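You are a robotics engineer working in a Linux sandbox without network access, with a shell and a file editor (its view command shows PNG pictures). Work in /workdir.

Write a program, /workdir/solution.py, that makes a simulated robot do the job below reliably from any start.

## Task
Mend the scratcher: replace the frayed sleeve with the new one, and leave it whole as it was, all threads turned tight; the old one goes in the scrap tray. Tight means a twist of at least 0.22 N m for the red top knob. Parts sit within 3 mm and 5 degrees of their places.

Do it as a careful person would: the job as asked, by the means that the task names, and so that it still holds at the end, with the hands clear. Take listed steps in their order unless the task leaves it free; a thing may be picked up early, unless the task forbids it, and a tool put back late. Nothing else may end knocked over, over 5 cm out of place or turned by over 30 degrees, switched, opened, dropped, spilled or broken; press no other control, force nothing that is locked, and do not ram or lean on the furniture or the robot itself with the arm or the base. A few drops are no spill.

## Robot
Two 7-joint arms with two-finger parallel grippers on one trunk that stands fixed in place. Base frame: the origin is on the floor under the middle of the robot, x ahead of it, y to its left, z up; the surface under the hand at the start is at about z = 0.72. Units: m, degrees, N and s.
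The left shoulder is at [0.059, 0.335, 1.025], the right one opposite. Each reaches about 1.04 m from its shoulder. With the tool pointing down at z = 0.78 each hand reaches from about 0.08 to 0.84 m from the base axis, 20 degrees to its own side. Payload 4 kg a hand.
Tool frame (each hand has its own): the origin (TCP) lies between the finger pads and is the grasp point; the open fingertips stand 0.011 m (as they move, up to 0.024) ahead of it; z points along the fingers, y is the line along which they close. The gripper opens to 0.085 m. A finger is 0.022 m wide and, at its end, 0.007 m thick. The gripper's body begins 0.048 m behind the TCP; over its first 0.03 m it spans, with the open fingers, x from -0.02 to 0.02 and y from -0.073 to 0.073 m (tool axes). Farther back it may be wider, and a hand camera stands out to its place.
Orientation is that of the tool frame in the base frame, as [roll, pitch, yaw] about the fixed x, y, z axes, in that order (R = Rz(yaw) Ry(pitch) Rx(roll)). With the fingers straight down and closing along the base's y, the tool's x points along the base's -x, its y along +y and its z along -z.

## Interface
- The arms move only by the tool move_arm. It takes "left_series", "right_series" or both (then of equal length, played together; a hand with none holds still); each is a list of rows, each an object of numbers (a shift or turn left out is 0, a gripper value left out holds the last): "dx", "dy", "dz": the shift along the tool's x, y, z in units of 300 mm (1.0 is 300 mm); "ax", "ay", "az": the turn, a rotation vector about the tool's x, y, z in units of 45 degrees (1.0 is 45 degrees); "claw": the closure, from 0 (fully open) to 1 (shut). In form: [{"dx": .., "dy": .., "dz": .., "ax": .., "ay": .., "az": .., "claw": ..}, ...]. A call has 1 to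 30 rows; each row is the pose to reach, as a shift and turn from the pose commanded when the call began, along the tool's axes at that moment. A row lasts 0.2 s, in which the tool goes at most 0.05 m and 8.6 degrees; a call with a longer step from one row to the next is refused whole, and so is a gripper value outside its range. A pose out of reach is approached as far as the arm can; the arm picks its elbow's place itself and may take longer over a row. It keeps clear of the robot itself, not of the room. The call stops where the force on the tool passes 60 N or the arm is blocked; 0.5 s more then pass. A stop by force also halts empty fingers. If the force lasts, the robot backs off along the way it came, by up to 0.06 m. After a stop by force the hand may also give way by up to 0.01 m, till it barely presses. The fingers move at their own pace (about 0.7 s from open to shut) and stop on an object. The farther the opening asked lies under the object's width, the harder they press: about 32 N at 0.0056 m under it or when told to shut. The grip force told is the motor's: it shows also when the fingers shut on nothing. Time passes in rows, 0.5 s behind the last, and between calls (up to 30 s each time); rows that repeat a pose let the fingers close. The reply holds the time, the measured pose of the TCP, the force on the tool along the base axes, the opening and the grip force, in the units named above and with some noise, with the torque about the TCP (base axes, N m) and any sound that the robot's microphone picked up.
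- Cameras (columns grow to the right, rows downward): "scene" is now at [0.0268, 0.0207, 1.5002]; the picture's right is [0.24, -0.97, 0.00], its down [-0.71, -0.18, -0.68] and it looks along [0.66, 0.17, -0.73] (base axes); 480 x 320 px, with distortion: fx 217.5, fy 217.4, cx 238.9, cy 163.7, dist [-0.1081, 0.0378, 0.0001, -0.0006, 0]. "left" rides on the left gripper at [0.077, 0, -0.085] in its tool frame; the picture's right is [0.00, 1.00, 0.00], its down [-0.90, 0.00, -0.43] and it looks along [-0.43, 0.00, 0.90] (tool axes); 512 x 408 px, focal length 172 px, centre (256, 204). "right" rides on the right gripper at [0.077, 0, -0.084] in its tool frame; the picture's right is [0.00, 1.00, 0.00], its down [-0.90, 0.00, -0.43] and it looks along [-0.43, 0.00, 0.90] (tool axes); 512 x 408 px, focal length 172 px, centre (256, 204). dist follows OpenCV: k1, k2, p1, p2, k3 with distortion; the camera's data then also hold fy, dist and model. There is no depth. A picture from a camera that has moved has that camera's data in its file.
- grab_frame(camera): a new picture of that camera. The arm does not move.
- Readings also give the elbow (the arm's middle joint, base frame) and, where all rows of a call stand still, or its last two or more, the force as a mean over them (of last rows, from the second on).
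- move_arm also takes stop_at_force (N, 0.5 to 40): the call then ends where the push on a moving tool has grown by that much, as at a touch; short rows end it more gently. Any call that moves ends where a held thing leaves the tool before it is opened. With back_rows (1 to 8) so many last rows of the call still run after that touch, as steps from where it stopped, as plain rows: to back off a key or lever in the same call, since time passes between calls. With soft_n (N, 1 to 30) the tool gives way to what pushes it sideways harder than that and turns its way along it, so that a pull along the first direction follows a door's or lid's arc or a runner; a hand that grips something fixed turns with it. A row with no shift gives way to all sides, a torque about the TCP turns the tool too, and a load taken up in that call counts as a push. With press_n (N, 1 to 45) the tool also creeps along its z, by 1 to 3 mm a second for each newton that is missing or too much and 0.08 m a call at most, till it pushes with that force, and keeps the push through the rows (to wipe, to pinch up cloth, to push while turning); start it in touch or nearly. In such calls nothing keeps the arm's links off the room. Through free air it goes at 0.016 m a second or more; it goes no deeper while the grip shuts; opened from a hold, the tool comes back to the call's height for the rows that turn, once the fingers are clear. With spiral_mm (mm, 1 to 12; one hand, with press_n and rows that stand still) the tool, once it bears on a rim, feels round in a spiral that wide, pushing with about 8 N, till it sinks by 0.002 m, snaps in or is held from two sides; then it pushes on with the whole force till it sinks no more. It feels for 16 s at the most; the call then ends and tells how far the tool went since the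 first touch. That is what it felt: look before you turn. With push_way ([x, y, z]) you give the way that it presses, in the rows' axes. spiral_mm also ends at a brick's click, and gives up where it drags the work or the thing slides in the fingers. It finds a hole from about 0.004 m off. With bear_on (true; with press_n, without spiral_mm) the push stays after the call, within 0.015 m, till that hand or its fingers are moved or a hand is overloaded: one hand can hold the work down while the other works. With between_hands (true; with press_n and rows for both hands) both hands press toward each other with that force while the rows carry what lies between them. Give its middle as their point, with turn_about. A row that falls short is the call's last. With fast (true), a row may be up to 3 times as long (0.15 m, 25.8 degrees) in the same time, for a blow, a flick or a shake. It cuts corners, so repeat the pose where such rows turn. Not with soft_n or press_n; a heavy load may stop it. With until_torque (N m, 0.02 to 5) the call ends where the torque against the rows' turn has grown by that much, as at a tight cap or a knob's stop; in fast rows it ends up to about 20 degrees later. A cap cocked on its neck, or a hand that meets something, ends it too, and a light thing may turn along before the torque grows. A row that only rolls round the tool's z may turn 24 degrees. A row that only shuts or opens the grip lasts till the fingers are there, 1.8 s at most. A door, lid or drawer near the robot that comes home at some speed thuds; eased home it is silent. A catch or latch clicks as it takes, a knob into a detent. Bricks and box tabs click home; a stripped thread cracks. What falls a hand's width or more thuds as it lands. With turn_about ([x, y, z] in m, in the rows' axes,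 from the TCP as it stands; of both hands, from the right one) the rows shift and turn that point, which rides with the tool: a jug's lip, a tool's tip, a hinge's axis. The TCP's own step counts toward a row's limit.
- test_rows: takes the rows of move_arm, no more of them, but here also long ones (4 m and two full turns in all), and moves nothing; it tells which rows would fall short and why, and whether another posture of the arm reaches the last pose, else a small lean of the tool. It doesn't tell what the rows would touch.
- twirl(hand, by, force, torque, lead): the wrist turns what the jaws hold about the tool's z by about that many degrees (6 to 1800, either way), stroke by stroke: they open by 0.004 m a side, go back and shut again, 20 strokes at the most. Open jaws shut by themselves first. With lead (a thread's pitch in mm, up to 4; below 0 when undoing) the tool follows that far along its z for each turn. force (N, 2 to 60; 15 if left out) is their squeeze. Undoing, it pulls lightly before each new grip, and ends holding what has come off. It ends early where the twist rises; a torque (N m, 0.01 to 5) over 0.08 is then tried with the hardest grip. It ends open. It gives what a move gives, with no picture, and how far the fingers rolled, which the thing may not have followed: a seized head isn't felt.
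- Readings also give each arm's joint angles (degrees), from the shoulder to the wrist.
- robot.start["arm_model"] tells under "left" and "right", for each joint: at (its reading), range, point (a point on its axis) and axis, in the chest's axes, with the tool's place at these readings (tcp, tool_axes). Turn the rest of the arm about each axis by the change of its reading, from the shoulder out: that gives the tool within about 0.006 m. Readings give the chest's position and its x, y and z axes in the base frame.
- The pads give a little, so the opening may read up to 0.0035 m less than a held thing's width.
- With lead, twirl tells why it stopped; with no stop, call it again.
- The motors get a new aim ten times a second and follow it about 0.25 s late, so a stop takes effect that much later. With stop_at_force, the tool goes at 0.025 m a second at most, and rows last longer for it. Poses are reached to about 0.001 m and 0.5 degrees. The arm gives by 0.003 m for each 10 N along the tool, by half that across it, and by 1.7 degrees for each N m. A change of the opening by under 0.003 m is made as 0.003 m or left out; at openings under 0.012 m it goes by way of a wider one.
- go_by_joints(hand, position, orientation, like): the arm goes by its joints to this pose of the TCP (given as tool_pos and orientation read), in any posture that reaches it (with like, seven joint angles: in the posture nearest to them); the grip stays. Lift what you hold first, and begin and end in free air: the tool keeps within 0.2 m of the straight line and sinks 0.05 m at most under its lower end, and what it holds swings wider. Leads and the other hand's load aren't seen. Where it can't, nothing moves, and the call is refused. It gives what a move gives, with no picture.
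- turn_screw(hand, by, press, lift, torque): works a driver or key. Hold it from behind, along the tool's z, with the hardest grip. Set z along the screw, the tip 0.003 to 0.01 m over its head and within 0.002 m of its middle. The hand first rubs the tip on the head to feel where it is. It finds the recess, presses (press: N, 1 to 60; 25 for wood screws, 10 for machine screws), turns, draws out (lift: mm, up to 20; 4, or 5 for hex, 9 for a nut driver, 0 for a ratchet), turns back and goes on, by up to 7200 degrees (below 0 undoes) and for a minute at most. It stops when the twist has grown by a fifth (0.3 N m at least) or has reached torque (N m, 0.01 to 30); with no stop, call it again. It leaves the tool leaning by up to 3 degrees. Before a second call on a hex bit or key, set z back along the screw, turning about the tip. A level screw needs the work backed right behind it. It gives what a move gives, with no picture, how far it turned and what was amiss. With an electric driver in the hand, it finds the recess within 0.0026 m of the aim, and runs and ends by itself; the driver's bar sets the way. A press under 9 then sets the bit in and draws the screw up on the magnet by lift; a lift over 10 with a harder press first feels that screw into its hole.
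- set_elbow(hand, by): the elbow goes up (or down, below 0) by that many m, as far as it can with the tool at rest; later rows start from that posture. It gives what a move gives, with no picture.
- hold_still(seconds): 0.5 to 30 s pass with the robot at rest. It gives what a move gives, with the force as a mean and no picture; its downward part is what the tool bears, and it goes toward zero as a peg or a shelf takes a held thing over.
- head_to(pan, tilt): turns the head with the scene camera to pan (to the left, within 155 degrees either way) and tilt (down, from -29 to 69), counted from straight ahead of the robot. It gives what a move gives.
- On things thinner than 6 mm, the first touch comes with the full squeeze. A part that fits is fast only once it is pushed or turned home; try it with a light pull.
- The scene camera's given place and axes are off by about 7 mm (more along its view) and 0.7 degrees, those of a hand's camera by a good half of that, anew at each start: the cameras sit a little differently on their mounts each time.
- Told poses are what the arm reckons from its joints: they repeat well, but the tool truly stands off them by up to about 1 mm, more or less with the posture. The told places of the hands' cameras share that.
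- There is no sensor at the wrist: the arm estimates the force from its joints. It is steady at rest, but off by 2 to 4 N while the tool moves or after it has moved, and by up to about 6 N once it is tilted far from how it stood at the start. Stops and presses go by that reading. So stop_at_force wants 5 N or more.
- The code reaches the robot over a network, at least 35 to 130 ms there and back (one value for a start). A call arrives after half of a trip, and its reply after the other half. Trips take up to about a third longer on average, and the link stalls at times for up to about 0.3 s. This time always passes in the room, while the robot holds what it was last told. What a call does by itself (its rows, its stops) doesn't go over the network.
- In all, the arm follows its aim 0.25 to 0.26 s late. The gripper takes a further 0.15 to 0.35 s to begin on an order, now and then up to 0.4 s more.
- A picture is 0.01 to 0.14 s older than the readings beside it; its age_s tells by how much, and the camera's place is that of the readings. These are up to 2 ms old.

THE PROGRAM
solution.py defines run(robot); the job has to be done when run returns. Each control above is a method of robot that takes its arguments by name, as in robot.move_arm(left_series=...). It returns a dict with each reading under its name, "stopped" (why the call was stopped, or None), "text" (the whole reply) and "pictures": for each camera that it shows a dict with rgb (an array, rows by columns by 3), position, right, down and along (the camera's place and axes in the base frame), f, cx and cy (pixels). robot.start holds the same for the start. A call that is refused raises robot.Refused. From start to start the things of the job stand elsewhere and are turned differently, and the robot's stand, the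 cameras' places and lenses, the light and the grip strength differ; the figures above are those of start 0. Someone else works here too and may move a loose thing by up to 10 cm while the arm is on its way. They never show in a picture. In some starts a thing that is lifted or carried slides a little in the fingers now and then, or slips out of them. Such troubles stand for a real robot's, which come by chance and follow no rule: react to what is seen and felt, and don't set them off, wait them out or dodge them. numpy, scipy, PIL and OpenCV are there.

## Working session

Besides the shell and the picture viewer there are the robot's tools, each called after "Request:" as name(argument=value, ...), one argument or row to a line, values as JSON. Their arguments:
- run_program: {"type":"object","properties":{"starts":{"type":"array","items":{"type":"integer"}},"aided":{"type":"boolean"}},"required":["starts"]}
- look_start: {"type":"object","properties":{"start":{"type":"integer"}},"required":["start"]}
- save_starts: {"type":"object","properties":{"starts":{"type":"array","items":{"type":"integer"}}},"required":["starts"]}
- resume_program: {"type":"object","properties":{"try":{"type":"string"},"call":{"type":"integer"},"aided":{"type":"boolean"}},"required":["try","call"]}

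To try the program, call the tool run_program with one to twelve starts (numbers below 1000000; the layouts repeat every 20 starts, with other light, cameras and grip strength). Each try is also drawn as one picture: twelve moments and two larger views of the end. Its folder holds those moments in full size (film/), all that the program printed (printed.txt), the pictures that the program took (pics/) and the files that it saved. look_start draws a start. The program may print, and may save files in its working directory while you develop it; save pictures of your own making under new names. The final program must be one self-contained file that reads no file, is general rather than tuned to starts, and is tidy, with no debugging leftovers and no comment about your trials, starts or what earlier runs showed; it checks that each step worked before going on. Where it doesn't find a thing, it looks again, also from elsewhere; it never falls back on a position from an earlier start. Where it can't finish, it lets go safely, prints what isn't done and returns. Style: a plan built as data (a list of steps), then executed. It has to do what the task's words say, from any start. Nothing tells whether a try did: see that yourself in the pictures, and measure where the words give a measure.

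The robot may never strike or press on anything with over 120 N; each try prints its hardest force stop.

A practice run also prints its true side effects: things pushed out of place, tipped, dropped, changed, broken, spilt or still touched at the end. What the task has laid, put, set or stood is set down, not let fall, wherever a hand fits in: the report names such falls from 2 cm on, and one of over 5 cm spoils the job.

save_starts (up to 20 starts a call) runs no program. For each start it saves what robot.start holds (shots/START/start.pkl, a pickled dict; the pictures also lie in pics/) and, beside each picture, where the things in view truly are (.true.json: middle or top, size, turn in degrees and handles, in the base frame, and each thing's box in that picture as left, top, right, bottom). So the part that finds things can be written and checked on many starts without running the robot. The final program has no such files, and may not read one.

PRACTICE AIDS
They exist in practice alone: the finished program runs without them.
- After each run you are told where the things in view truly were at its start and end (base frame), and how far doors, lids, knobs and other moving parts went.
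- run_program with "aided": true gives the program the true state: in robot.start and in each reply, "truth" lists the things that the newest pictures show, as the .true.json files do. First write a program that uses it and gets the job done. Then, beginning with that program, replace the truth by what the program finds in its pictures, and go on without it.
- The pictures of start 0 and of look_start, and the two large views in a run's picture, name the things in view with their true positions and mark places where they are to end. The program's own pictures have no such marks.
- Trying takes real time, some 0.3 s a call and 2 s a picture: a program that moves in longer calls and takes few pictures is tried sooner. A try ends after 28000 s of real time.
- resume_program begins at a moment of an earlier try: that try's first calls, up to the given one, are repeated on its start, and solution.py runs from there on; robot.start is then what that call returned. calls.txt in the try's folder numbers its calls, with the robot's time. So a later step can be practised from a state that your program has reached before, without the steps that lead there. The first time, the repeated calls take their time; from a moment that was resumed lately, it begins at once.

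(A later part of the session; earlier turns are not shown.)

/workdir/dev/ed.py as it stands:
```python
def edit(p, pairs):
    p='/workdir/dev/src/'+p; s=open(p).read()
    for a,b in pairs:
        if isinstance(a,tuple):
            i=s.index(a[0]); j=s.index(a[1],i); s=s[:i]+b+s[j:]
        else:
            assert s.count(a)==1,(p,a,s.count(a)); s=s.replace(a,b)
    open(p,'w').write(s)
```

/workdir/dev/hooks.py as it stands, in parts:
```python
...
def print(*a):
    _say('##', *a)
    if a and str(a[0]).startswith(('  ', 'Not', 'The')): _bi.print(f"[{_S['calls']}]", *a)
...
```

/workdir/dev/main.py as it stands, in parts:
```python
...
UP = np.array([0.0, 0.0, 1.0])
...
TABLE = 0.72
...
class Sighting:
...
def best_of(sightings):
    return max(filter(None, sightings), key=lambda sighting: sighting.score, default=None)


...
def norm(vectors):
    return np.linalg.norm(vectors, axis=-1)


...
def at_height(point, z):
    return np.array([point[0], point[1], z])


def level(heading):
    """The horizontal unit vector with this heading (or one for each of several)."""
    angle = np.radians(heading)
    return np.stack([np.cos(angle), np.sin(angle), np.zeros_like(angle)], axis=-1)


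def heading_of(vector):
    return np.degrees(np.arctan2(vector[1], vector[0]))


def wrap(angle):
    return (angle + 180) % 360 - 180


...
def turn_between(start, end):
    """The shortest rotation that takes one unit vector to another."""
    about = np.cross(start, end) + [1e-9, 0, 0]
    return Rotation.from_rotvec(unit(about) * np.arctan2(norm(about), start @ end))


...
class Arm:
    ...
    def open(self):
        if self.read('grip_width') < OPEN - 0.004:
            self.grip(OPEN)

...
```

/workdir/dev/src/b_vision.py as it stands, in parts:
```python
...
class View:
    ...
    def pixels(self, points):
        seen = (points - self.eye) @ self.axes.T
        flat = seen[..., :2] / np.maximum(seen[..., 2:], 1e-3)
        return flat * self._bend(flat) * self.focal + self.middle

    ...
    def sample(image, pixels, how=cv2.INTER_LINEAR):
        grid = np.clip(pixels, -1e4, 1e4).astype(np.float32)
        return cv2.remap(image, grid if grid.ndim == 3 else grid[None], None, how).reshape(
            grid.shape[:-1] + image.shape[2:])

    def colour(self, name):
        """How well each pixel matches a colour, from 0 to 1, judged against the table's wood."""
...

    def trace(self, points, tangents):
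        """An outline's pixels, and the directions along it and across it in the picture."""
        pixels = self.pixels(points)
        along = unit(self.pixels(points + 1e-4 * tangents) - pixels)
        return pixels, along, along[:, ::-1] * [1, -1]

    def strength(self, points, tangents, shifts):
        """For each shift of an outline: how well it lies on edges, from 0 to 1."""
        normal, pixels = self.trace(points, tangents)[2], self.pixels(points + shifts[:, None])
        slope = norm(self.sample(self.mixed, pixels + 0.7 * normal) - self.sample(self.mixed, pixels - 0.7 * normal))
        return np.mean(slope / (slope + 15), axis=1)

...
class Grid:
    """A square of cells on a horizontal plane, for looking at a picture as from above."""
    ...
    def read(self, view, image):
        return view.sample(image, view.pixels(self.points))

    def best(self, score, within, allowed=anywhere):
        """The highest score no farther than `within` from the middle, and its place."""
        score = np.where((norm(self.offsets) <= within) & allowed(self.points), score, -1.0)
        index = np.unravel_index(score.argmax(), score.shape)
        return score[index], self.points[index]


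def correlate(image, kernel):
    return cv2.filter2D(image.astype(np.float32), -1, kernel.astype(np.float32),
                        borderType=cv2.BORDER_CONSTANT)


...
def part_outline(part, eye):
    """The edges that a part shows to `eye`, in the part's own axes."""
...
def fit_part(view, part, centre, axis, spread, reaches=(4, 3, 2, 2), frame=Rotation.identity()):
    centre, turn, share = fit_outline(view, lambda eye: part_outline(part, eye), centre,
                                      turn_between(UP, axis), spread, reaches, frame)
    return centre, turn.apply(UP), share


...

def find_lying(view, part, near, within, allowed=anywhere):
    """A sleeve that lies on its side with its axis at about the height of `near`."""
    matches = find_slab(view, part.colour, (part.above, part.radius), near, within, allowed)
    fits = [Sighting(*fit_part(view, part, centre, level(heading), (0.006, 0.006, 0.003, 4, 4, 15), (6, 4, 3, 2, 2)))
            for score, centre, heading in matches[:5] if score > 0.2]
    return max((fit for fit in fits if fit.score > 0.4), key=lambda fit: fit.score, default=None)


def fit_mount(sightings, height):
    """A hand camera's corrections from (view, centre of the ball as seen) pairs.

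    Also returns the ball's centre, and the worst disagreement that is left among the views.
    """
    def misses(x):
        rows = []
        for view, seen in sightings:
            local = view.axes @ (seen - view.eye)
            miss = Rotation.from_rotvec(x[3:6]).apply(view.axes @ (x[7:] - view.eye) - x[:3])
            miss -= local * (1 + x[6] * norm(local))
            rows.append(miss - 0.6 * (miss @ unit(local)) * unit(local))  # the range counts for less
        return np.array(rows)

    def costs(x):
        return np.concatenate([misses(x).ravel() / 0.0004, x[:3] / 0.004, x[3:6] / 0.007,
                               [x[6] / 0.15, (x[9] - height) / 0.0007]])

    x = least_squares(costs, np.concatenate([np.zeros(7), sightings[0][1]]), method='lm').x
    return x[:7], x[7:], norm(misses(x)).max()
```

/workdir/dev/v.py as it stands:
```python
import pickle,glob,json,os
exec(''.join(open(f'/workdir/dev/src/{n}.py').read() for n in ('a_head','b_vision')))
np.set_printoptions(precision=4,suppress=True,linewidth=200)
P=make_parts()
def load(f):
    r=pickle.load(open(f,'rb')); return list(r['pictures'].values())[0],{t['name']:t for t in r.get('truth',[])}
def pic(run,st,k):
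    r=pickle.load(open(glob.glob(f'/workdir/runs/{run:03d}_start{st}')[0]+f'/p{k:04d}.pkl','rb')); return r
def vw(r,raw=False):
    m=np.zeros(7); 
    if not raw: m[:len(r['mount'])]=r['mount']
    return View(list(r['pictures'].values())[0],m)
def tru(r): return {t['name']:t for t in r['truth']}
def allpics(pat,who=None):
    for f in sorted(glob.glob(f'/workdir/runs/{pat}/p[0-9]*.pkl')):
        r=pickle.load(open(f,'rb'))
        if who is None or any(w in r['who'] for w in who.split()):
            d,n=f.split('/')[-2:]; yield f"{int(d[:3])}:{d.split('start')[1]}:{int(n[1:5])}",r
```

View /workdir/pics/a.png

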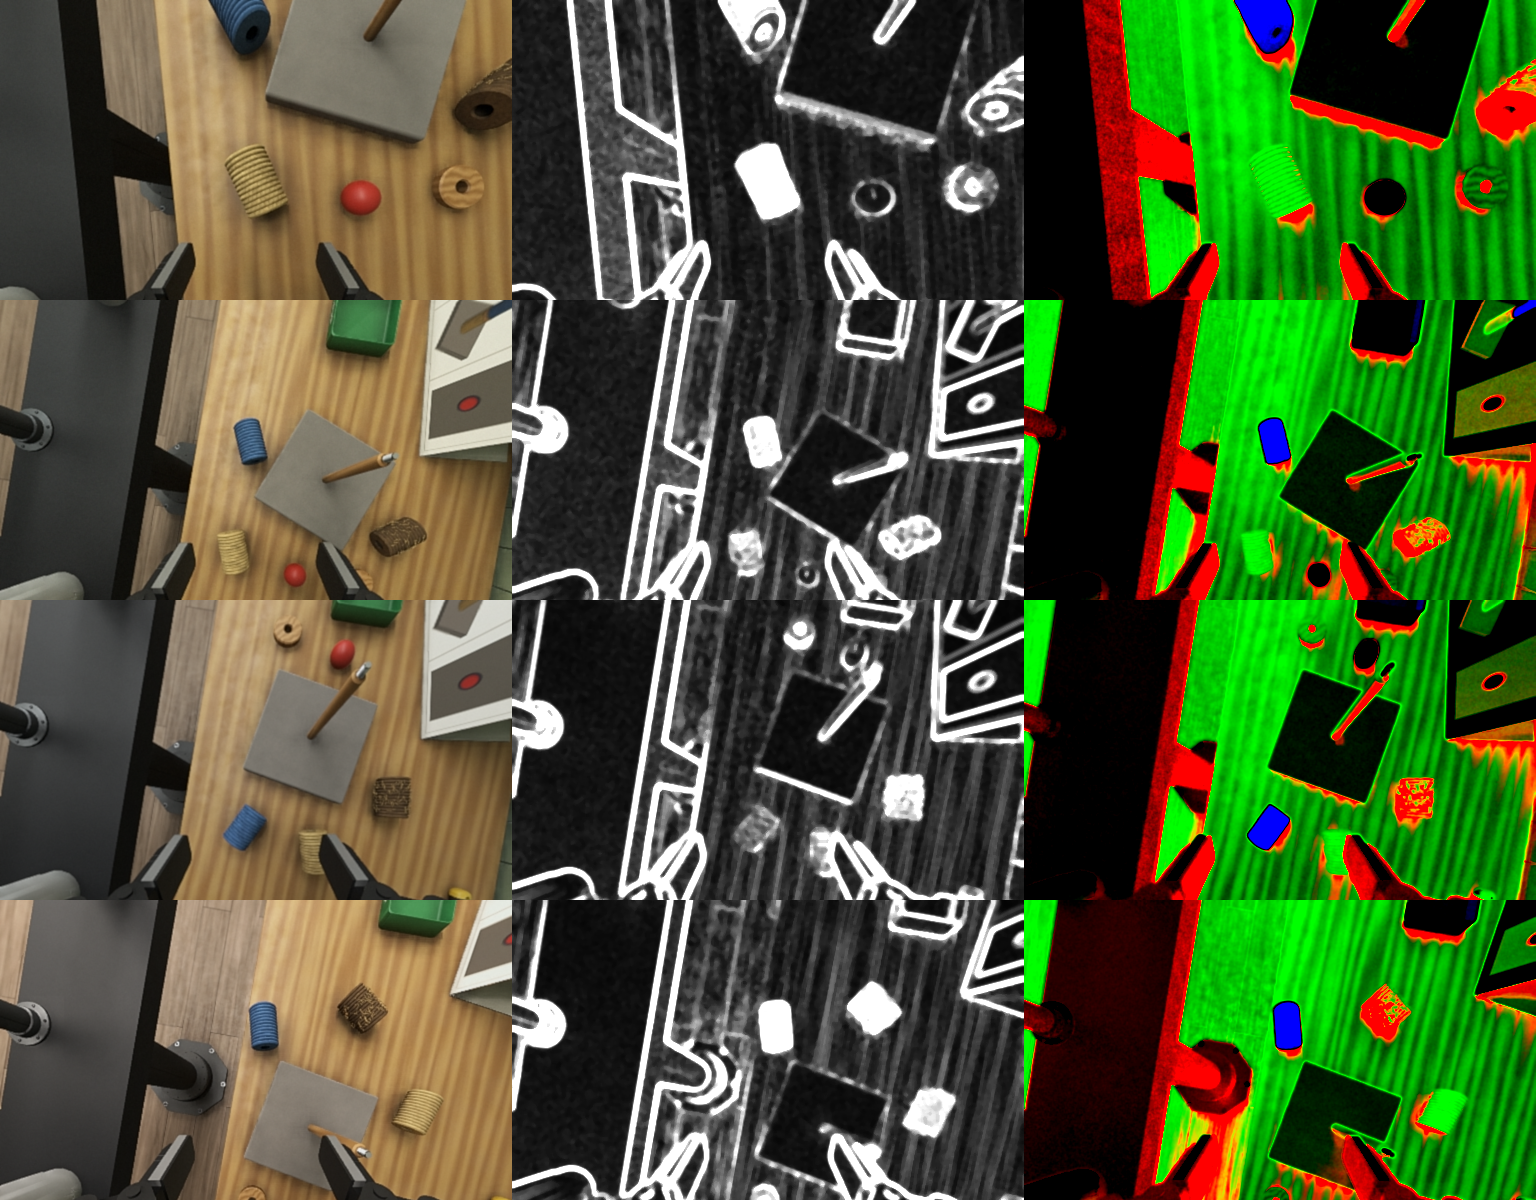

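```bash
cd /workdir && python3 - <<'E'
exec(open('dev/ed.py').read())
edit('b_vision.py',[
("    def trace(self, points, tangents):", '''    def rope(self, colour):
        """How much each pixel looks like rope of this colour, which is far rougher than wood."""
        light = self.tone[..., 2]
        rough = cv2.medianBlur(cv2.GaussianBlur(abs(light - cv2.GaussianBlur(light, (0, 0), 1.2)), (0, 0), 1), 5)
        rough /= np.percentile(rough[self.colour('wood') > 0.9], 50)
        return np.clip((rough - 1.5) / 2, 0, 1) * cv2.GaussianBlur(self.colour(colour), (0, 0), 1)

    def trace(self, points, tangents):'''),
(("def find_lying(","def fit_mount"), '''def find_lying(view, part, near, within, allowed=anywhere):
    """A sleeve that lies on its side with its axis at about the height of `near`."""
    rope, grid = view.rope(part.colour), Grid(near, within + 0.03, 0.004)
    disc = norm(Grid(np.zeros(3), 0.024, grid.cell).offsets) < 0.025
    score, centre = grid.best(correlate(grid.read(view, rope), disc / disc.sum()), within, allowed)
    if score < 0.45:
        return None
    shifts, matches = Grid(np.zeros(3), 0.022, 0.002).offsets.reshape(-1, 3), []
    for axis in level(np.arange(0, 180, 6.0)):
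        turn = turn_between(UP, axis)
        points, tangents = map(turn.apply, part_outline(part, turn.inv().apply(view.eye - centre)))
        inside = view.sample(rope, view.pixels(centre + 0.85 * points + shifts[:, None])).mean(axis=1)
        match = view.strength(centre + points, tangents, shifts) * np.sqrt(inside)
        matches.append((match.max(), centre + shifts[match.argmax()], axis))
    match, centre, axis = max(matches, key=lambda each: each[0])
    centre, axis, share = fit_part(view, part, centre, axis, (0.002, 0.002, 0.001, 1, 1, 3), (2, 1.5))
    r = Sighting(centre, axis, match * share); r.extra = score, match, share
    return r


''')])
E
cat > dev/ev_lying.py <<'E'
exec(open('/workdir/dev/v.py').read())
import sys
from multiprocessing import Pool
N={'new':'new sleeve','blue':'blue sleeve','frayed':'frayed sleeve'}
def one(kr):
    k,r=kr; T=tru(r); out=[]
    if 'scene' in r['pictures']: return out
    v=vw(r); post=np.array(T['scratcher base']['centre']) if 'scratcher base' in T else r['post']
    for n in N:
        t=T.get(N[n]); part=P[n]
        if not t: continue
        c=np.array(t['centre']); px=v.pixels(c)
        vis=20<px[0]<492 and 20<px[1]<390 and v.sample(v.clear,px[None])[0]>0.9 and not (px[1]>225 and px[0] not in range(190,320)) and c[2]>0.7
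        near=at_height(v.eye,TABLE+0.028)
        f=find_lying(v,part,near,0.33,lambda p:(p[...,0]>0.25)&(p[...,0]<0.88)&(abs(p[...,1])<0.6)&(norm((p-post)[...,:2])>0.03))
        ob=np.degrees(np.arctan2(norm((c-v.eye)[:2]),v.eye[2]-c[2]))
        out.append((k,n,vis,t['tilt'],round(ob),round(v.eye[2],2),None if not f else (np.round((f.centre-c)*1e3,1),round(wrap(2*(heading_of(f.axis)-t['yaw']))/2),np.round(getattr(f,'extra',f.score),2))))
    return out
with Pool(8) as p: R=sum(p.map(one,list(allpics(sys.argv[1],sys.argv[2]))),[])
pickle.dump(R,open('/tmp/R.pkl','wb'))
for x in R:
    if x[2] or x[-1]: print(*x[:-1],*(x[-1] or ['NONE']))
E
nproc; time python3 dev/ev_lying.py '022_*' lay_data > /tmp/o.txt; wc -l /tmp/o.txt; awk '$5<40' /tmp/o.txt | head -150
```

```text
2
273 /tmp/o.txt
22:10:187 new False 90 14 0.97 [214.1 172.  720. ] 66 [0.51 0.17 0.29]
22:10:187 blue False 90 32 0.97 [-1.3 24.6  0. ] 88 [1.   0.34 0.64]
22:10:189 new False 90 13 0.92 [236.7 220.  720. ] 35 [0.5  0.18 0.42]
22:10:191 new False 90 15 0.95 [213.9 167.1 719.9] 45 [0.48 0.12 0.35]
22:10:191 blue False 90 30 0.95 [-1.2  1.4  0. ] 89 [0.94 0.36 0.8 ]
22:10:193 new False 90 20 0.97 [-347.  256.  720.] 42 [0.47 0.29 0.26]
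22:10:193 blue True 90 9 0.97 [ 0.3  0.4 -0. ] -87 [1.   0.64 0.63]
22:10:195 new False 90 19 0.92 [-296.5  230.4  720. ] 35 [0.49 0.24 0.  ]
22:10:195 blue True 90 1 0.92 [-0.4  1.7 -0. ] -88 [1.   0.62 0.67]
22:10:197 new False 90 23 0.92 [-327.   281.6  720. ] 35 [0.54 0.24 0.  ]
22:10:197 blue True 90 20 0.92 [-0.2  2.1  0.8] -87 [1.   0.53 0.64]
22:10:199 frayed True 90 9 0.97 [ 0.9 -0.1 -0.3] -90 [0.96 0.57 0.84]
22:10:201 frayed True 90 2 0.92 [ 1. -0.  0.] 90 [0.97 0.48 0.83]
22:10:203 frayed True 90 21 0.92 [ 0.8  0.2 -0.6] 90 [0.89 0.4  0.75]
22:10:210 new False 90 8 1.1 [-219.7   56.4  720. ] 46 [0.46 0.24 0.43]
22:10:210 frayed True 90 29 1.1 [-0.4 -2.9  0.2] -89 [0.99 0.57 0.66]
22:10:212 new False 90 15 1.1 [-238.6   48.1  719.9] 60 [0.48 0.28 0.47]
22:10:212 frayed True 90 13 1.1 [-0.5  1.1 -0.2] 89 [0.93 0.57 0.78]
22:10:215 blue True 90 21 1.1 [0.3 1.5 0. ] 89 [0.81 0.56 0.6 ]
22:10:217 blue True 90 22 1.1 [0.  1.5 0.2] 89 [0.79 0.61 0.68]
22:11:165 new True 90 7 0.97 [ 0.4 -2.4 -0.6] -90 [0.96 0.55 0.76]
22:11:167 new True 90 1 0.92 [ 0.  -2.  -1.4] -90 [0.95 0.44 0.66]
22:11:169 new True 90 18 0.92 [-0.4 -1.6 -1.2] 89 [0.94 0.5  0.66]
22:11:171 blue True 90 7 0.97 [ 1.5 -1.6  0.1] -89 [1.   0.67 0.63]
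22:11:173 blue True 90 1 0.92 [-0.1 -0.4  0.3] -89 [1.   0.62 0.48]
22:11:175 blue True 90 18 0.92 [ 1.  -2.3 -0.2] -88 [1.   0.57 0.52]
22:11:177 blue True 90 39 0.97 [ 2.1 -3.3 -0.6] -90 [1.   0.56 0.73]
22:11:177 frayed False 90 39 0.97 [-6.8 -4.8 -0.1] -89 [0.95 0.34 0.4 ]
22:11:179 blue True 90 34 1.01 [ 1.3 -3.1 -0.2] -89 [1.   0.56 0.65]
22:11:179 frayed False 90 35 1.01 [0.1 0.5 0.4] 87 [0.98 0.43 0.63]
22:11:185 new True 90 34 1.1 [-0.6 -4.4 -0.2] -90 [0.83 0.37 0.84]
22:11:187 blue True 90 38 1.1 [ 2.6 -4.7 -0.2] -90 [0.83 0.53 0.79]
22:11:187 frayed True 90 13 1.1 [-0.9 -3.1  0.1] -88 [0.83 0.41 0.68]
22:11:189 new False 90 17 1.1 [ 0.3 -0.5 -0.2] 89 [0.55 0.41 0.75]
22:11:189 blue True 90 20 1.1 [ 0.6 -2.3 -0.1] 90 [0.86 0.6  0.76]
22:13:184 new True 90 8 0.97 [-0.5  0.1 -0.9] 90 [0.96 0.48 0.84]
22:13:186 new True 90 0 0.95 [ 0.3  0.3 -1.3] -89 [0.95 0.45 0.83]
22:13:188 new True 90 19 0.92 [ 0.8 -0.4 -1.3] -89 [0.97 0.5  0.78]
22:13:191 blue True 90 7 0.97 [-0.6 -0.6  0.1] 88 [1.   0.62 0.67]
22:13:193 blue True 90 1 0.92 [0.1 0.  0.2] 88 [1.   0.6  0.61]
22:13:195 blue True 90 19 0.92 [-0.7 -2.3 -0.5] 89 [1.   0.56 0.74]
22:13:197 frayed True 90 8 0.97 [ 0.7 -0.9  1.1] -90 [0.85 0.49 0.65]
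22:13:199 frayed True 90 0 0.92 [-208.8 -121.6    1. ] -7 [0.87 0.19 0.  ]
22:13:201 frayed True 90 19 0.92 [-0.9 -1.7  0.9] 90 [0.83 0.51 0.65]
22:13:203 blue False 90 33 1.1 [-1.9 -3.9  0.1] -82 [0.68 0.3  0.53]
22:13:205 blue True 90 3 1.1 [ 0.1 -0.7  0. ] -88 [0.98 0.62 0.79]
22:13:207 frayed True 90 18 1.1 [ 0.5 -1.5  1.1] -90 [0.96 0.53 0.72]
22:13:209 new True 90 35 1.1 [ 0.3 -2.1 -0.2] -90 [0.89 0.46 0.95]
22:13:209 frayed True 90 27 1.1 [-1.3 -0.6  1. ] -90 [0.9  0.54 0.71]
22:13:214 new True 90 38 1.11 [-1.   0.1 -0.3] -89 [0.91 0.45 0.75]
22:14:190 new True 90 8 0.96 [ 2.3 -0.1  0.3] -88 [0.94 0.45 0.72]
22:14:190 blue True 90 34 0.96 [2.9 0.3 1.2] 87 [1.   0.59 0.54]
22:14:192 new True 90 0 0.91 [0.4 1.3 1.1] 87 [0.93 0.41 0.52]
22:14:194 new True 90 20 0.91 [0.6 1.  0.5] -88 [0.91 0.45 0.62]
22:14:196 new True 90 34 0.96 [-1.2  1.1  0.5] -82 [0.95 0.43 0.54]
22:14:196 blue True 90 8 0.96 [ 1.1 -1.3  0.8] -87 [1.   0.63 0.66]
22:14:198 blue True 90 0 0.91 [1.  1.2 1.1] -87 [1.   0.6  0.56]
22:14:200 blue True 90 20 0.91 [ 1.1 -1.   0.6] -87 [1.   0.56 0.61]
22:14:205 frayed True 90 38 1.01 [-1.7  1.   0.2] -89 [0.9  0.47 0.86]
22:14:210 new True 90 36 1.09 [-4.3 19.1  0.9] 89 [0.69 0.27 0.58]
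22:14:214 new False 90 19 1.09 [1.2 3.  1. ] 82 [0.62 0.37 0.5 ]
22:14:214 frayed True 90 11 1.09 [ 0.6  1.7 -0. ] -89 [0.91 0.48 0.78]
22:14:216 new False 90 23 1.1 [-6.2  0.6  0.9] 76 [0.6  0.35 0.57]
22:14:216 frayed True 90 38 1.1 [-3.7  2.  -0.1] -85 [0.87 0.42 0.6 ]
22:15:167 new True 90 9 0.96 [-1.  -2.  -0.4] 90 [0.77 0.41 0.78]
22:15:169 new True 90 1 0.91 [-0.9 -1.2 -0.9] 90 [0.77 0.37 0.76]
22:15:171 new True 90 21 0.91 [-2.1  0.3 -0.1] -87 [0.73 0.36 0.55]
22:15:173 blue True 90 9 0.96 [-0.6 -3.1 -0.3] -90 [1.   0.61 0.77]
22:15:173 frayed True 90 37 0.96 [-1.2  0.6 -0.1] 89 [0.99 0.39 0.79]
22:15:175 blue True 90 1 0.91 [ 1.6 -1.3  0.1] 89 [1.   0.59 0.55]
22:15:177 blue True 90 16 0.97 [-0.5 -2.5  0.1] 89 [1.   0.61 0.55]
22:15:177 frayed True 90 36 0.97 [-2.2 -0.9 -0. ] -88 [0.98 0.41 0.62]
22:15:181 blue True 90 39 1.0 [-0.9 -1.7 -0.4] 90 [0.95 0.57 0.84]
22:15:185 new False 90 27 1.1 [ 0.4 -3.6 -0.1] 89 [0.79 0.4  0.66]
22:15:187 new True 90 11 1.1 [-0.5 -1.3 -0.2] -90 [0.91 0.47 0.85]
22:15:189 blue True 90 4 1.09 [-0.6 -2.7 -0. ] 89 [0.75 0.53 0.69]
22:15:189 frayed True 90 24 1.09 [ 0.6 -0.5  0. ] -83 [0.98 0.34 0.67]
22:15:191 blue True 90 33 1.1 [ 0.1 -0.7  0.1] -87 [0.61 0.52 0.71]
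22:21:149 new True 90 8 0.97 [-0.2 -2.  -0.3] -88 [0.91 0.42 0.79]
22:21:151 new True 90 1 0.92 [1.  0.3 0.4] -89 [0.89 0.35 0.59]
22:21:153 new True 90 20 0.92 [-1.4 -1.9  0. ] -89 [0.89 0.38 0.71]
22:21:155 blue True 90 8 0.97 [ 0.8  0.8 -0.5] -88 [1.   0.6  0.85]
22:21:157 blue True 90 1 0.92 [-0.9  0.1  0.1] -87 [1.  0.6 0.6]
22:21:159 blue True 90 20 0.92 [-1.   0.3  0.4] -87 [1.   0.53 0.74]
22:21:161 frayed True 90 8 0.97 [ 0.1 -1.4 -0.3] -88 [0.95 0.49 0.74]
22:21:163 frayed True 90 1 0.92 [-0.7 -0.2  0.3] -88 [0.94 0.44 0.76]
22:21:165 frayed True 90 20 0.92 [-0.3 -1.1 -0.1] -86 [0.93 0.52 0.64]
22:21:167 blue True 90 17 1.1 [-1.9 -0.4  0. ] -87 [0.65 0.48 0.57]
22:21:167 frayed False 90 28 1.1 [-56.7 -24.5   0. ] 87 [0.81 0.45 0.45]
22:21:169 frayed True 90 15 1.1 [-0.7 -1.2 -0.2] -88 [0.98 0.57 0.89]
22:21:171 new True 90 29 1.1 NONE
22:21:173 new True 90 22 1.1 NONE
22:21:173 frayed False 90 37 1.1 [-159.4   87.7    0. ] -33 [0.69 0.43 0.  ]
22:23:178 new True 90 8 0.97 [-0.6 -1.2 -0.7] 90 [0.92 0.43 0.87]
22:23:180 new True 90 2 0.92 [-1.   1.2  0.1] 88 [0.94 0.41 0.51]
22:23:182 new True 90 20 0.92 [ 0.6  0.7 -1. ] 89 [0.92 0.4  0.46]
22:23:186 blue True 90 34 1.01 [-1.4 -0.7 -0.1] -88 [1.   0.55 0.49]
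22:23:190 frayed True 90 8 0.97 [-0.5 -1.3  0.9] 90 [0.98 0.44 0.62]
22:23:192 frayed True 90 2 0.92 [-0.1  0.7  1. ] 87 [0.97 0.4  0.61]
22:23:194 frayed True 90 19 0.92 [-0.7 -0.3  0.7] 89 [0.97 0.41 0.55]
22:23:196 new True 90 27 1.11 NONE
22:23:196 frayed False 90 9 1.11 [0.8 1.5 1.1] 88 [0.93 0.49 0.64]
22:23:198 frayed True 90 28 1.11 [-2.5  0.6  1. ] 88 [0.9  0.49 0.74]
22:23:200 blue True 90 12 1.1 [-0.7 -0.4 -0. ] -88 [0.72 0.58 0.75]
22:23:202 blue True 90 39 1.11 NONE
22:6:170 new True 90 8 0.97 [ 0.3 -2.2 -0.1] -89 [0.95 0.48 0.78]
22:6:172 new True 90 1 0.92 [ 0.3 -1.4 -0.8] -89 [0.93 0.42 0.8 ]
22:6:174 new True 90 20 0.92 [ 0.6  2.4 -0.4] -90 [0.95 0.44 0.62]
22:6:177 blue True 90 9 0.96 [-0.9 -0.7 -0.3] 88 [1.   0.64 0.71]
22:6:179 blue True 90 1 0.91 [-1.9 -1.5 -0.2] 89 [1.   0.65 0.73]
22:6:181 blue True 90 21 0.91 [-1.2  1.1  0.5] 88 [1.   0.51 0.68]
22:6:183 frayed True 90 8 0.96 [-0.6 -0.5 -0.5] -89 [0.82 0.49 0.82]
22:6:185 frayed True 90 1 0.91 [ 0.  -0.3 -0.2] -88 [0.9  0.56 0.85]
22:6:187 frayed True 90 20 0.91 [-1.  -0.6 -1.3] -90 [0.92 0.43 0.73]
22:6:194 new True 90 18 1.1 [ 1.3 -1.2 -0.3] -88 [0.86 0.51 0.77]
22:6:194 blue True 90 38 1.1 [ 1.8 -2.3  0. ] 89 [0.99 0.54 0.88]
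22:6:194 frayed True 90 32 1.1 [ 1.8 -2.1  0. ] -89 [0.93 0.54 0.88]
22:6:196 blue True 90 23 1.1 [ 0.5 -2.4 -0. ] 90 [0.98 0.59 0.82]
22:6:196 frayed True 90 39 1.1 [ 1.1 -2.7  0.1] -88 [0.98 0.53 0.56]
22:6:199 frayed True 90 37 1.1 [-1.6  1.4  0.1] -89 [0.91 0.46 0.83]
real	0m51.654s
user	1m39.254s
sys	0m2.651s
```

```bash
cd /workdir && python3 - <<'E'
exec(open('dev/ed.py').read())
edit('b_vision.py',[
(("def find_lying(","def fit_mount"), '''def fit_lying(view, part, rope, near):
    """The pose of a lying sleeve whose middle is within about 0.02 m of a place."""
    shifts, matches = Grid(np.zeros(3), 0.022, 0.002).offsets.reshape(-1, 3), []
    for axis in level(np.arange(0, 180, 6.0)):
        turn = turn_between(UP, axis)
        points, tangents = map(turn.apply, part_outline(part, turn.inv().apply(view.eye - near)))
        inside = view.sample(rope, view.pixels(near + 0.85 * points + shifts[:, None])).mean(axis=1)
        match = view.strength(near + points, tangents, shifts) * np.sqrt(inside)
        matches.append(Sighting(near + shifts[match.argmax()], axis, match.max()))
    best = best_of(matches)
    centre, axis, share = fit_part(view, part, best.centre, best.axis, (0.002, 0.002, 0.001, 1, 1, 3), (2, 1.5))
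    return Sighting(centre, axis, best.score * share) if best.score > 0.3 and share > 0.4 else None


def find_lying(view, part, near, within, allowed=anywhere):
    """A sleeve that lies on its side with its axis at about the height of `near`."""
    rope, grid = view.rope(part.colour), Grid(near, within + 0.03, 0.004)
    disc = norm(Grid(np.zeros(3), 0.024, grid.cell).offsets) < 0.025
    patches, found = correlate(grid.read(view, rope), disc / disc.sum()), []
    for _ in range(3):
        score, centre = grid.best(patches, within, allowed)
        if score > 0.35:
            found.append(fit_lying(view, part, rope, centre))
            patches[norm(grid.points - centre) < 0.05] = 0
    return best_of(found)


''')])
E
sed -i 's/-t\[.yaw.\]))/-t["yaw"]-90))/' dev/ev_lying.py
cat > /tmp/s.py <<'E'
import pickle,numpy as np
R=pickle.load(open('/tmp/R.pkl','rb'))
ly=[x for x in R if x[3]>80 and x[2]]
for lo,hi in((0,25),(25,40),(40,55)):
    S=[x for x in ly if lo<=x[4]<hi]; ok=[x for x in S if x[-1] and np.linalg.norm(x[-1][0])<8 and abs(x[-1][1])<10]
    print(lo,hi,len(S),len(ok),'min score',sorted(float(x[-1][2]) for x in ok)[:5])
    if hi<45:
        for x in S:
            if not any(x is y for y in ok): print('   ',x)
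print('false',len(R))
for x in R:
    if x[-1] and (np.linalg.norm(x[-1][0])>30 or x[3]<80): print('   ',x)
E
python3 dev/ev_lying.py '022_*' lay_data > /tmp/o.txt; python3 /tmp/s.py;  python3 dev/ev_lying.py '02[01]_*' 'view_from_above' > /tmp/o.txt; python3 /tmp/s.py
```

```text
0 25 74 72 min score [0.18, 0.2, 0.21, 0.22, 0.23]
    ('22:21:173', 'new', np.True_, 90, 22, np.float64(1.1), None)
    ('22:23:180', 'new', np.True_, 90, 2, np.float64(0.92), (array([-18.3, -32.5,   0.2]), -1, np.float64(0.22)))
25 40 26 24 min score [0.23, 0.25, 0.26, 0.26, 0.27]
    ('22:21:171', 'new', np.True_, 90, 29, np.float64(1.1), None)
    ('22:23:196', 'new', np.True_, 90, 27, np.float64(1.11), None)
40 55 56 27 min score [0.17, 0.17, 0.2, 0.21, 0.23]
false 360
    ('22:10:199', 'new', np.False_, 90, 12, np.float64(0.97), (array([-353.3,    3.7,  720. ]), -50, np.float64(0.21)))
    ('22:10:203', 'new', np.False_, 90, 12, np.float64(0.92), (array([-330.3,   21.6,  719.9]), -46, np.float64(0.27)))
    ('22:10:206', 'new', np.False_, 90, 24, np.float64(1.1), (array([-278.5, -236.9,  719.9]), -82, np.float64(0.23)))
    ('22:10:212', 'new', np.False_, 90, 15, np.float64(1.1), (array([-195.8,  -87.9,  720. ]), -42, np.float64(0.23)))
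    ('22:10:215', 'new', np.False_, 90, 17, np.float64(1.1), (array([-266.5,   83.8,  719.9]), -2, np.float64(0.19)))
    ('22:11:171', 'new', np.False_, 90, 42, np.float64(0.97), (array([-1.346e+02,  1.234e+02, -1.000e-01]), -4, np.float64(0.27)))
    ('22:13:203', 'frayed', np.True_, 90, 50, np.float64(1.1), (array([ 189.1, -328.8,    1. ]), 18, np.float64(0.15)))
    ('22:13:214', 'frayed', np.False_, 90, 51, np.float64(1.11), (array([-134.3,  584.3,    1.2]), -74, np.float64(0.19)))
    ('22:15:177', 'new', np.False_, 90, 59, np.float64(0.97), (array([-118.1,  297.7,    0. ]), 8, np.float64(0.28)))
    ('22:15:195', 'new', np.False_, 90, 68, np.float64(1.1), (array([-128.1,  722.3,    0. ]), 37, np.float64(0.29)))
    ('22:15:197', 'frayed', np.False_, 90, 63, np.float64(1.1), (array([-4.849e+02,  4.536e+02,  1.000e-01]), -31, np.float64(0.16)))
    ('22:21:151', 'frayed', np.False_, 90, 67, np.float64(0.92), (array([-1.701e+02,  3.755e+02, -2.000e-01]), -19, np.float64(0.18)))
    ('22:21:167', 'frayed', np.False_, 90, 28, np.float64(1.1), (array([-56.7, -24.5,   0. ]), -3, np.float64(0.2)))
    ('22:21:173', 'frayed', np.False_, 90, 37, np.float64(1.1), (array([-187.2,  299.8,   -0. ]), -37, np.float64(0.23)))
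    ('22:23:180', 'new', np.True_, 90, 2, np.float64(0.92), (array([-18.3, -32.5,   0.2]), -1, np.float64(0.22)))
    ('22:23:184', 'frayed', np.False_, 90, 51, np.float64(0.97), (array([-272.6,  343.6,    0.9]), 0, np.float64(0.29)))
    ('22:23:206', 'frayed', np.False_, 90, 66, np.float64(1.1), (array([7.7400e+01, 1.0009e+03, 1.0000e+00]), -74, np.float64(0.18)))
0 25 0 0 min score []
25 40 0 0 min score []
40 55 0 0 min score []
false 255
    ('21:1:36', 'blue', np.True_, 0, 48, np.float64(1.1), (array([  -9.3,   93.6, -125. ]), 5, np.float64(0.23)))
    ('21:1:36', 'frayed', np.True_, 0, 39, np.float64(1.1), (array([  3.,  30., -33.]), 20, np.float64(0.22)))
    ('21:1:38', 'frayed', np.False_, 0, 54, np.float64(0.96), (array([-11.9,   6.6, -33. ]), 34, np.float64(0.15)))
    ('21:1:179', 'frayed', np.False_, 0, 66, np.float64(1.1), (array([-252.9, -718. ,  -15. ]), 78, np.float64(0.17)))
    ('21:1:227', 'new', np.False_, 0, 56, np.float64(0.92), (array([-329.4, -106.6,  -32.9]), -48, np.float64(0.14)))
    ('21:12:41', 'frayed', np.True_, 0, 50, np.float64(1.1), (array([ 434.4, -221.2,  -33. ]), 84, np.float64(0.15)))
    ('21:12:43', 'frayed', np.True_, 0, 47, np.float64(0.97), (array([ -9.8,  42. , -33. ]), 0, np.float64(0.23)))
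    ('21:12:45', 'blue', np.False_, 0, 66, np.float64(0.97), (array([ -52.1,  128.9, -125.1]), 26, np.float64(0.19)))
    ('21:12:45', 'frayed', np.True_, 0, 48, np.float64(0.97), (array([-13.5,  49.2, -33. ]), 27, np.float64(0.21)))
    ('21:12:47', 'frayed', np.True_, 0, 42, np.float64(1.1), (array([  4.8,  26.4, -32.9]), 9, np.float64(0.23)))
    ('21:12:49', 'frayed', np.True_, 0, 57, np.float64(0.96), (array([ -5. ,  39.4, -33.1]), 21, np.float64(0.21)))
    ('21:12:103', 'blue', False, 0, 22, np.float64(1.1), (array([ -33. ,  -27.6, -125. ]), -33, np.float64(0.21)))
    ('21:12:107', 'new', np.True_, 0, 14, np.float64(1.1), (array([ 10.8,  12.5, -11.1]), 47, np.float64(0.14)))
    ('21:12:107', 'frayed', np.True_, 0, 42, np.float64(1.1), (array([  4.8,  25.1, -33.1]), 8, np.float64(0.21)))
    ('21:12:109', 'frayed', np.False_, 0, 69, np.float64(0.97), (array([  99.7, -223.5,  -33. ]), -18, np.float64(0.16)))
    ('21:12:111', 'new', np.False_, 0, 47, np.float64(1.1), (array([167.1, 622.7, -11.1]), -39, np.float64(0.24)))
    ('21:12:123', 'frayed', np.False_, 0, 61, np.float64(1.11), (array([339.5, 750.2, -32.9]), -32, np.float64(0.25)))
    ('21:12:256', 'frayed', np.False_, 0, 72, np.float64(0.92), (array([-164.8, -418.4,  -15. ]), 44, np.float64(0.2)))
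    ('21:12:260', 'blue', False, 0, 20, np.float64(1.1), (array([ -31. ,  -24.2, -125. ]), -77, np.float64(0.24)))
    ('21:12:279', 'blue', np.True_, 0, 37, np.float64(1.1), (array([-113.8,   16.7, -125. ]), 48, np.float64(0.15)))
    ('21:12:279', 'frayed', np.False_, 0, 55, np.float64(1.1), (array([-176.9, -615.9,  -15. ]), -69, np.float64(0.18)))
    ('21:12:281', 'frayed', np.False_, 0, 71, np.float64(0.93), (array([-179.5, -423.5,  -14.9]), 55, np.float64(0.17)))
    ('21:19:30', 'frayed', np.True_, 0, 48, np.float64(1.1), (array([-352.9, -153.2,  -32.9]), -13, np.float64(0.27)))
    ('21:19:255', 'frayed', np.False_, 0, 75, np.float64(0.92), (array([-330.8, -488.3,  -15.2]), -41, np.float64(0.22)))
    ('21:4:212', 'frayed', np.False_, 0, 75, np.float64(0.93), (array([-328.4, -500.5,  -15. ]), -4, np.float64(0.23)))
    ('21:4:214', 'frayed', np.False_, 0, 75, np.float64(0.93), (array([-121.4, -387.1,  -15.2]), -38, np.float64(0.21)))
    ('21:5:35', 'new', np.True_, 0, 19, np.float64(1.11), (array([-142.7,  171.2,  -11.1]), -40, np.float64(0.21)))
    ('21:5:83', 'blue', np.True_, 0, 35, np.float64(1.11), (array([  35.1,  104.2, -125. ]), 30, np.float64(0.27)))
    ('21:5:83', 'frayed', np.True_, 0, 27, np.float64(1.11), (array([-267.3, -216.9,  -33. ]), 1, np.float64(0.18)))
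    ('21:5:85', 'new', False, 0, 27, np.float64(0.96), (array([-211. ,  110.9,  -11.2]), -17, np.float64(0.25)))
    ('21:5:85', 'frayed', np.True_, 0, 46, np.float64(0.96), (array([  1.7,  26.6, -33.1]), 31, np.float64(0.18)))
    ('21:5:87', 'frayed', np.True_, 0, 51, np.float64(0.93), (array([-35.6,  64.9, -32.9]), 78, np.float64(0.22)))
    ('21:5:89', 'blue', np.False_, 0, 60, np.float64(0.93), (array([ 104.8,   38.4, -125.2]), -21, np.float64(0.32)))
    ('21:5:89', 'frayed', np.True_, 0, 34, np.float64(0.93), (array([ 27.5,   7. , -33.2]), 67, np.float64(0.18)))
    ('21:5:91', 'new', np.False_, 0, 38, np.float64(1.09), (array([-141.2,  332.6,  -11. ]), -18, np.float64(0.23)))
    ('21:5:91', 'blue', np.True_, 0, 17, np.float64(1.09), (array([ -13.6,   29.8, -125. ]), 63, np.float64(0.27)))
    ('21:5:227', 'frayed', np.False_, 0, 76, np.float64(0.93), (array([ -40.2, -423.6,  -14.9]), 22, np.float64(0.22)))
    ('21:6:41', 'new', np.False_, 0, 53, np.float64(1.1), (array([-363.6, -186. ,  -11. ]), -71, np.float64(0.26)))
    ('21:6:41', 'frayed', np.True_, 0, 43, np.float64(1.1), (array([-11.6,  22. , -33. ]), 18, np.float64(0.23)))
    ('21:6:47', 'frayed', np.False_, 0, 48, np.float64(1.1), (array([  7.3,  -7.2, -33. ]), -13, np.float64(0.14)))
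    ('21:6:51', 'blue', np.False_, 0, 57, np.float64(0.96), (array([ 124.2,  -33. , -125.2]), 82, np.float64(0.29)))
    ('21:6:51', 'frayed', False, 0, 37, np.float64(0.96), (array([ 24.8, -11.2, -33.2]), -1, np.float64(0.18)))
    ('21:6:161', 'blue', np.True_, 0, 41, np.float64(1.1), (array([  7.4,  21.9, -11.1]), -68, np.float64(0.15)))
    ('21:6:163', 'blue', np.False_, 0, 57, np.float64(0.96), (array([ -3.5,   8.7, -11.1]), -68, np.float64(0.28)))
    ('21:7:211', 'new', np.False_, 0, 56, np.float64(0.97), (array([  0.3, -25.1, -33.2]), 83, np.float64(0.25)))
    ('21:7:217', 'new', np.True_, 0, 51, np.float64(0.93), (array([-14.2, -19.8, -32.9]), 38, np.float64(0.14)))
    ('21:8:41', 'frayed', np.True_, 0, 50, np.float64(1.1), (array([ 333.3, -258.3,  -33.1]), -34, np.float64(0.16)))
```

```bash
cd /workdir && python3 - <<'E'
exec(open('dev/ed.py').read())
edit('b_vision.py',[
(("def fit_lying(","def find_lying"), '''def fit_lying(view, part, rope, near):
    """The pose of a lying sleeve whose middle is within about 0.02 m of a place."""
    shifts, matches = Grid(np.zeros(3), 0.022, 0.002).offsets.reshape(-1, 3), []
    for axis in level(np.arange(0, 180, 6.0)):
        turn = turn_between(UP, axis)
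        points, tangents = map(turn.apply, part_outline(part, turn.inv().apply(view.eye - near)))
        inner, edge, outer = (view.sample(rope, view.pixels(near + scale * points + shifts[:, None])).mean(axis=1)
                              for scale in (0.5, 0.85, 1.3))
        match = view.strength(near + points, tangents, shifts) * np.maximum(np.minimum(inner, edge) - outer / 2, 0) ** 0.5
        matches.append(Sighting(near + shifts[match.argmax()], axis, match.max())); i = match.argmax()
        matches[-1].extra = inner[i], edge[i], outer[i]
    best = best_of(matches)
    centre, axis, share = fit_part(view, part, best.centre, best.axis, (0.002, 0.002, 0.001, 1, 1, 3), (2, 1.5))
    r = Sighting(centre, axis, best.score); r.extra = (best.score, share) + best.extra
    return r if best.score > 0.2 and share > 0.35 else None


''')])
E
cat > /tmp/s.py <<'E'
import pickle,numpy as np,sys
R=pickle.load(open('/tmp/R.pkl','rb'))
ly=[x for x in R if x[3]>80 and x[2]]
for lo,hi in((0,25),(25,40),(40,55)):
    S=[x for x in ly if lo<=x[4]<hi]; ok=[x for x in S if x[-1] and np.linalg.norm(x[-1][0])<8 and abs(x[-1][1])<10]
    print(lo,hi,len(S),len(ok))
    for x in sorted(ok,key=lambda x:x[-1][2][0])[:6]: print('   low',*x[:-1],*x[-1])
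    if hi<45:
        for x in S:
            if not any(x is y for y in ok): print('   ',*x)
print('false',len(R))
for x in sorted([x for x in R if x[-1] and (np.linalg.norm(x[-1][0])>30 or x[3]<80)],key=lambda x:-x[-1][2][0])[:22]: print('   ',*x[:-1],np.round(x[-1][0]).astype(int),*x[-1][1:])
E
python3 dev/ev_lying.py '022_*' lay_data > /tmp/o.txt; python3 /tmp/s.py;  python3 dev/ev_lying.py '02[01]_*' 'view_from_above' > /tmp/o.txt; python3 /tmp/s.py
```

```text
0 25 74 74
   low 22:21:173 new True 90 22 1.1 [-1.3 -2.   0. ] 0 [0.24 0.77 0.32 0.38 0.05]
   low 22:15:189 frayed True 90 24 1.09 [0.8 0.8 0. ] 0 [0.32 0.79 0.96 0.9  0.24]
   low 22:21:151 new True 90 1 0.92 [1.  0.3 0.4] 1 [0.35 0.59 0.87 0.75 0.  ]
   low 22:15:171 new True 90 21 0.91 [-2.1  0.3 -0.1] 3 [0.36 0.55 0.74 0.65 0.01]
   low 22:10:203 frayed True 90 21 0.92 [1.1 2.2 0.8] -1 [0.37 0.56 0.85 0.9  0.  ]
   low 22:11:187 frayed True 90 13 1.1 [ 0.4 -2.4  0.1] 2 [0.37 0.64 0.66 0.76 0.01]
25 40 26 23
   low 22:14:210 new True 90 36 1.09 [ 1.  -2.2  0.8] 1 [0.29 0.87 0.56 0.34 0.06]
   low 22:15:173 frayed True 90 37 0.96 [-1.2  0.6 -0.1] -1 [0.34 0.79 0.97 0.98 0.37]
   low 22:11:185 new True 90 34 1.1 [-0.6 -4.4 -0.2] 0 [0.36 0.84 0.79 0.43 0.03]
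   low 22:15:191 blue True 90 33 1.1 [-1.8 -3.7 -0.1] 2 [0.37 0.41 0.53 0.68 0.03]
   low 22:15:177 frayed True 90 36 0.97 [-2.2 -0.9 -0. ] 2 [0.39 0.62 0.97 0.99 0.19]
   low 22:14:216 frayed True 90 38 1.1 [-3.7  2.  -0.1] 5 [0.42 0.6  0.87 0.87 0.  ]
    22:21:171 new True 90 29 1.1 (array([268.6,  57.2,   0. ]), -76, array([0.25, 0.4 , 0.36, 0.35, 0.14]))
    22:23:196 new True 90 27 1.11 None
    22:23:202 blue True 90 39 1.11 None
40 55 56 26
   low 22:13:197 new True 90 53 0.97 [ 1.2 -2.5 -0.1] 1 [0.26 0.89 0.5  0.34 0.08]
   low 22:14:192 frayed True 90 49 0.91 [-0.  -0.5 -0.3] 0 [0.26 0.6  0.84 0.73 0.26]
   low 22:11:183 new True 90 42 1.1 [ 1.8 -6.3 -0.4] 0 [0.27 0.8  0.54 0.28 0.05]
   low 22:6:172 frayed True 90 54 0.92 [ 0.6 -2.2 -0.2] 2 [0.27 0.67 0.69 0.71 0.29]
   low 22:23:180 blue True 90 53 0.92 [-0.7 -1.9 -0.4] 0 [0.3  0.68 0.81 0.65 0.16]
   low 22:15:179 blue True 90 47 0.96 [-1.  -2.1 -0. ] 0 [0.31 0.75 0.7  0.59 0.23]
false 360
    22:21:167 frayed False 90 28 1.1 [-66 -27   0] -3 [0.37 0.42 0.67 0.82 0.19]
    22:11:183 frayed True 90 43 1.1 [-387 -300    0] 68 [0.35 0.35 0.67 0.71 0.16]
    22:21:173 frayed False 90 37 1.1 [-177  304    0] -15 [0.33 0.54 0.59 0.66 0.1 ]
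    22:10:212 new False 90 15 1.1 [-194  -89  720] -37 [0.31 0.74 0.37 0.29 0.05]
    22:15:187 frayed False 90 54 1.1 [-484 -161    0] -29 [0.31 0.37 0.55 0.56 0.12]
    22:10:206 new False 90 24 1.1 [-257 -255  720] -82 [0.3  0.48 0.37 0.41 0.06]
    22:11:171 new False 90 42 0.97 [-129  125    0] -4 [0.3  0.76 0.45 0.42 0.07]
    22:21:151 frayed False 90 67 0.92 [-170  376    0] -19 [0.3  0.59 0.86 0.67 0.11]
    22:10:215 frayed True 90 52 1.1 [182 588   0] 77 [0.29 0.59 0.37 0.4  0.05]
    22:21:153 frayed False 90 63 0.92 [-170  339    0] -6 [0.29 0.47 0.88 0.72 0.1 ]
    22:23:206 frayed False 90 66 1.1 [ 77 999   1] -74 [0.29 0.55 0.38 0.41 0.07]
    22:11:169 frayed False 90 65 0.92 [-472  -50    0] 37 [0.28 0.38 0.6  0.52 0.16]
    22:11:173 frayed False 90 65 0.92 [-464  118    0] 52 [0.28 0.49 0.48 0.56 0.14]
    22:10:217 new False 90 22 1.1 [-235   59  720] 47 [0.27 0.67 0.29 0.29 0.03]
    22:11:185 frayed False 90 53 1.1 [-321 -103    0] 74 [0.27 0.54 0.6  0.51 0.08]
    22:13:201 new False 90 61 0.92 [ 265 -118    0] -47 [0.27 0.65 0.35 0.33 0.05]
    22:14:210 frayed True 90 48 1.09 [-130 -144    0] 11 [0.27 0.49 0.63 0.57 0.13]
    22:15:191 frayed False 90 46 1.1 [-470   94    0] 60 [0.27 0.44 0.54 0.59 0.13]
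    22:23:184 frayed False 90 51 0.97 [-277  346    1] 0 [0.27 0.6  0.28 0.74 0.08]
    22:10:217 frayed False 90 51 1.1 [ -8 596   0] 41 [0.26 0.36 0.46 0.51 0.07]
    22:13:199 new False 90 59 0.92 [ 265 -116    0] -47 [0.26 0.71 0.44 0.33 0.12]
    22:15:195 frayed False 90 59 1.1 [-22 744   0] -83 [0.26 0.37 0.64 0.64 0.2 ]
0 25 0 0
25 40 0 0
40 55 0 0
false 255
    21:6:51 blue False 0 57 0.96 [ 124  -33 -125] 82 [0.44 0.62 0.96 0.92 0.17]
    21:5:83 blue True 0 35 1.11 [  13   66 -125] 53 [0.43 0.63 0.85 0.64 0.07]
    21:5:87 frayed True 0 51 0.93 [-36  65 -33] 78 [0.43 0.5  0.72 0.75 0.07]
    21:1:36 blue True 0 48 1.1 [  -9   94 -125] 5 [0.42 0.5  0.49 0.59 0.04]
    21:12:43 frayed True 0 47 0.97 [-10  42 -33] 0 [0.42 0.53 0.93 0.83 0.06]
    21:12:47 frayed True 0 42 1.1 [  5  26 -33] 9 [0.42 0.53 0.85 0.78 0.05]
    21:5:89 blue False 0 60 0.93 [ 105   38 -125] -21 [0.42 0.71 0.94 0.85 0.18]
    21:12:45 frayed True 0 48 0.97 [-14  49 -33] 27 [0.41 0.49 0.79 0.85 0.07]
    21:19:30 frayed True 0 48 1.1 [-353 -153  -33] -13 [0.41 0.58 0.67 0.75 0.13]
    21:19:32 frayed True 0 52 0.96 [-18  78 -33] -59 [0.41 0.36 0.75 0.76 0.07]
    21:6:41 frayed True 0 43 1.1 [-12  22 -33] 18 [0.41 0.56 0.93 0.77 0.06]
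    21:12:49 frayed True 0 57 0.96 [ -5  39 -33] 21 [0.4  0.51 0.93 0.8  0.05]
    21:12:107 frayed True 0 42 1.1 [ -7  25 -33] -8 [0.4  0.61 0.96 0.76 0.05]
    21:19:255 frayed False 0 75 0.92 [-339 -486  -15] -41 [0.38 0.45 0.95 0.75 0.17]
    21:1:36 frayed True 0 39 1.1 [  3  30 -33] 20 [0.37 0.59 0.84 0.74 0.06]
    21:1:38 frayed False 0 54 0.96 [-12   7 -33] 34 [0.37 0.41 0.99 0.76 0.  ]
    21:5:85 frayed True 0 46 0.96 [  2  27 -33] 31 [0.37 0.47 1.   0.77 0.05]
    21:7:41 frayed True 0 55 1.11 [-109 -430  -33] 67 [0.37 0.42 0.72 0.78 0.16]
    21:12:281 frayed False 0 71 0.93 [-180 -424  -15] 55 [0.36 0.48 0.79 0.65 0.06]
    21:4:212 frayed False 0 75 0.93 [-328 -500  -15] -4 [0.36 0.53 0.5  0.69 0.05]
    21:5:91 blue True 0 17 1.09 [ -11   20 -125] 66 [0.36 0.39 0.66 0.56 0.03]
    21:12:279 blue True 0 37 1.1 [-108   16 -125] 46 [0.35 0.42 0.53 0.54 0.05]
```

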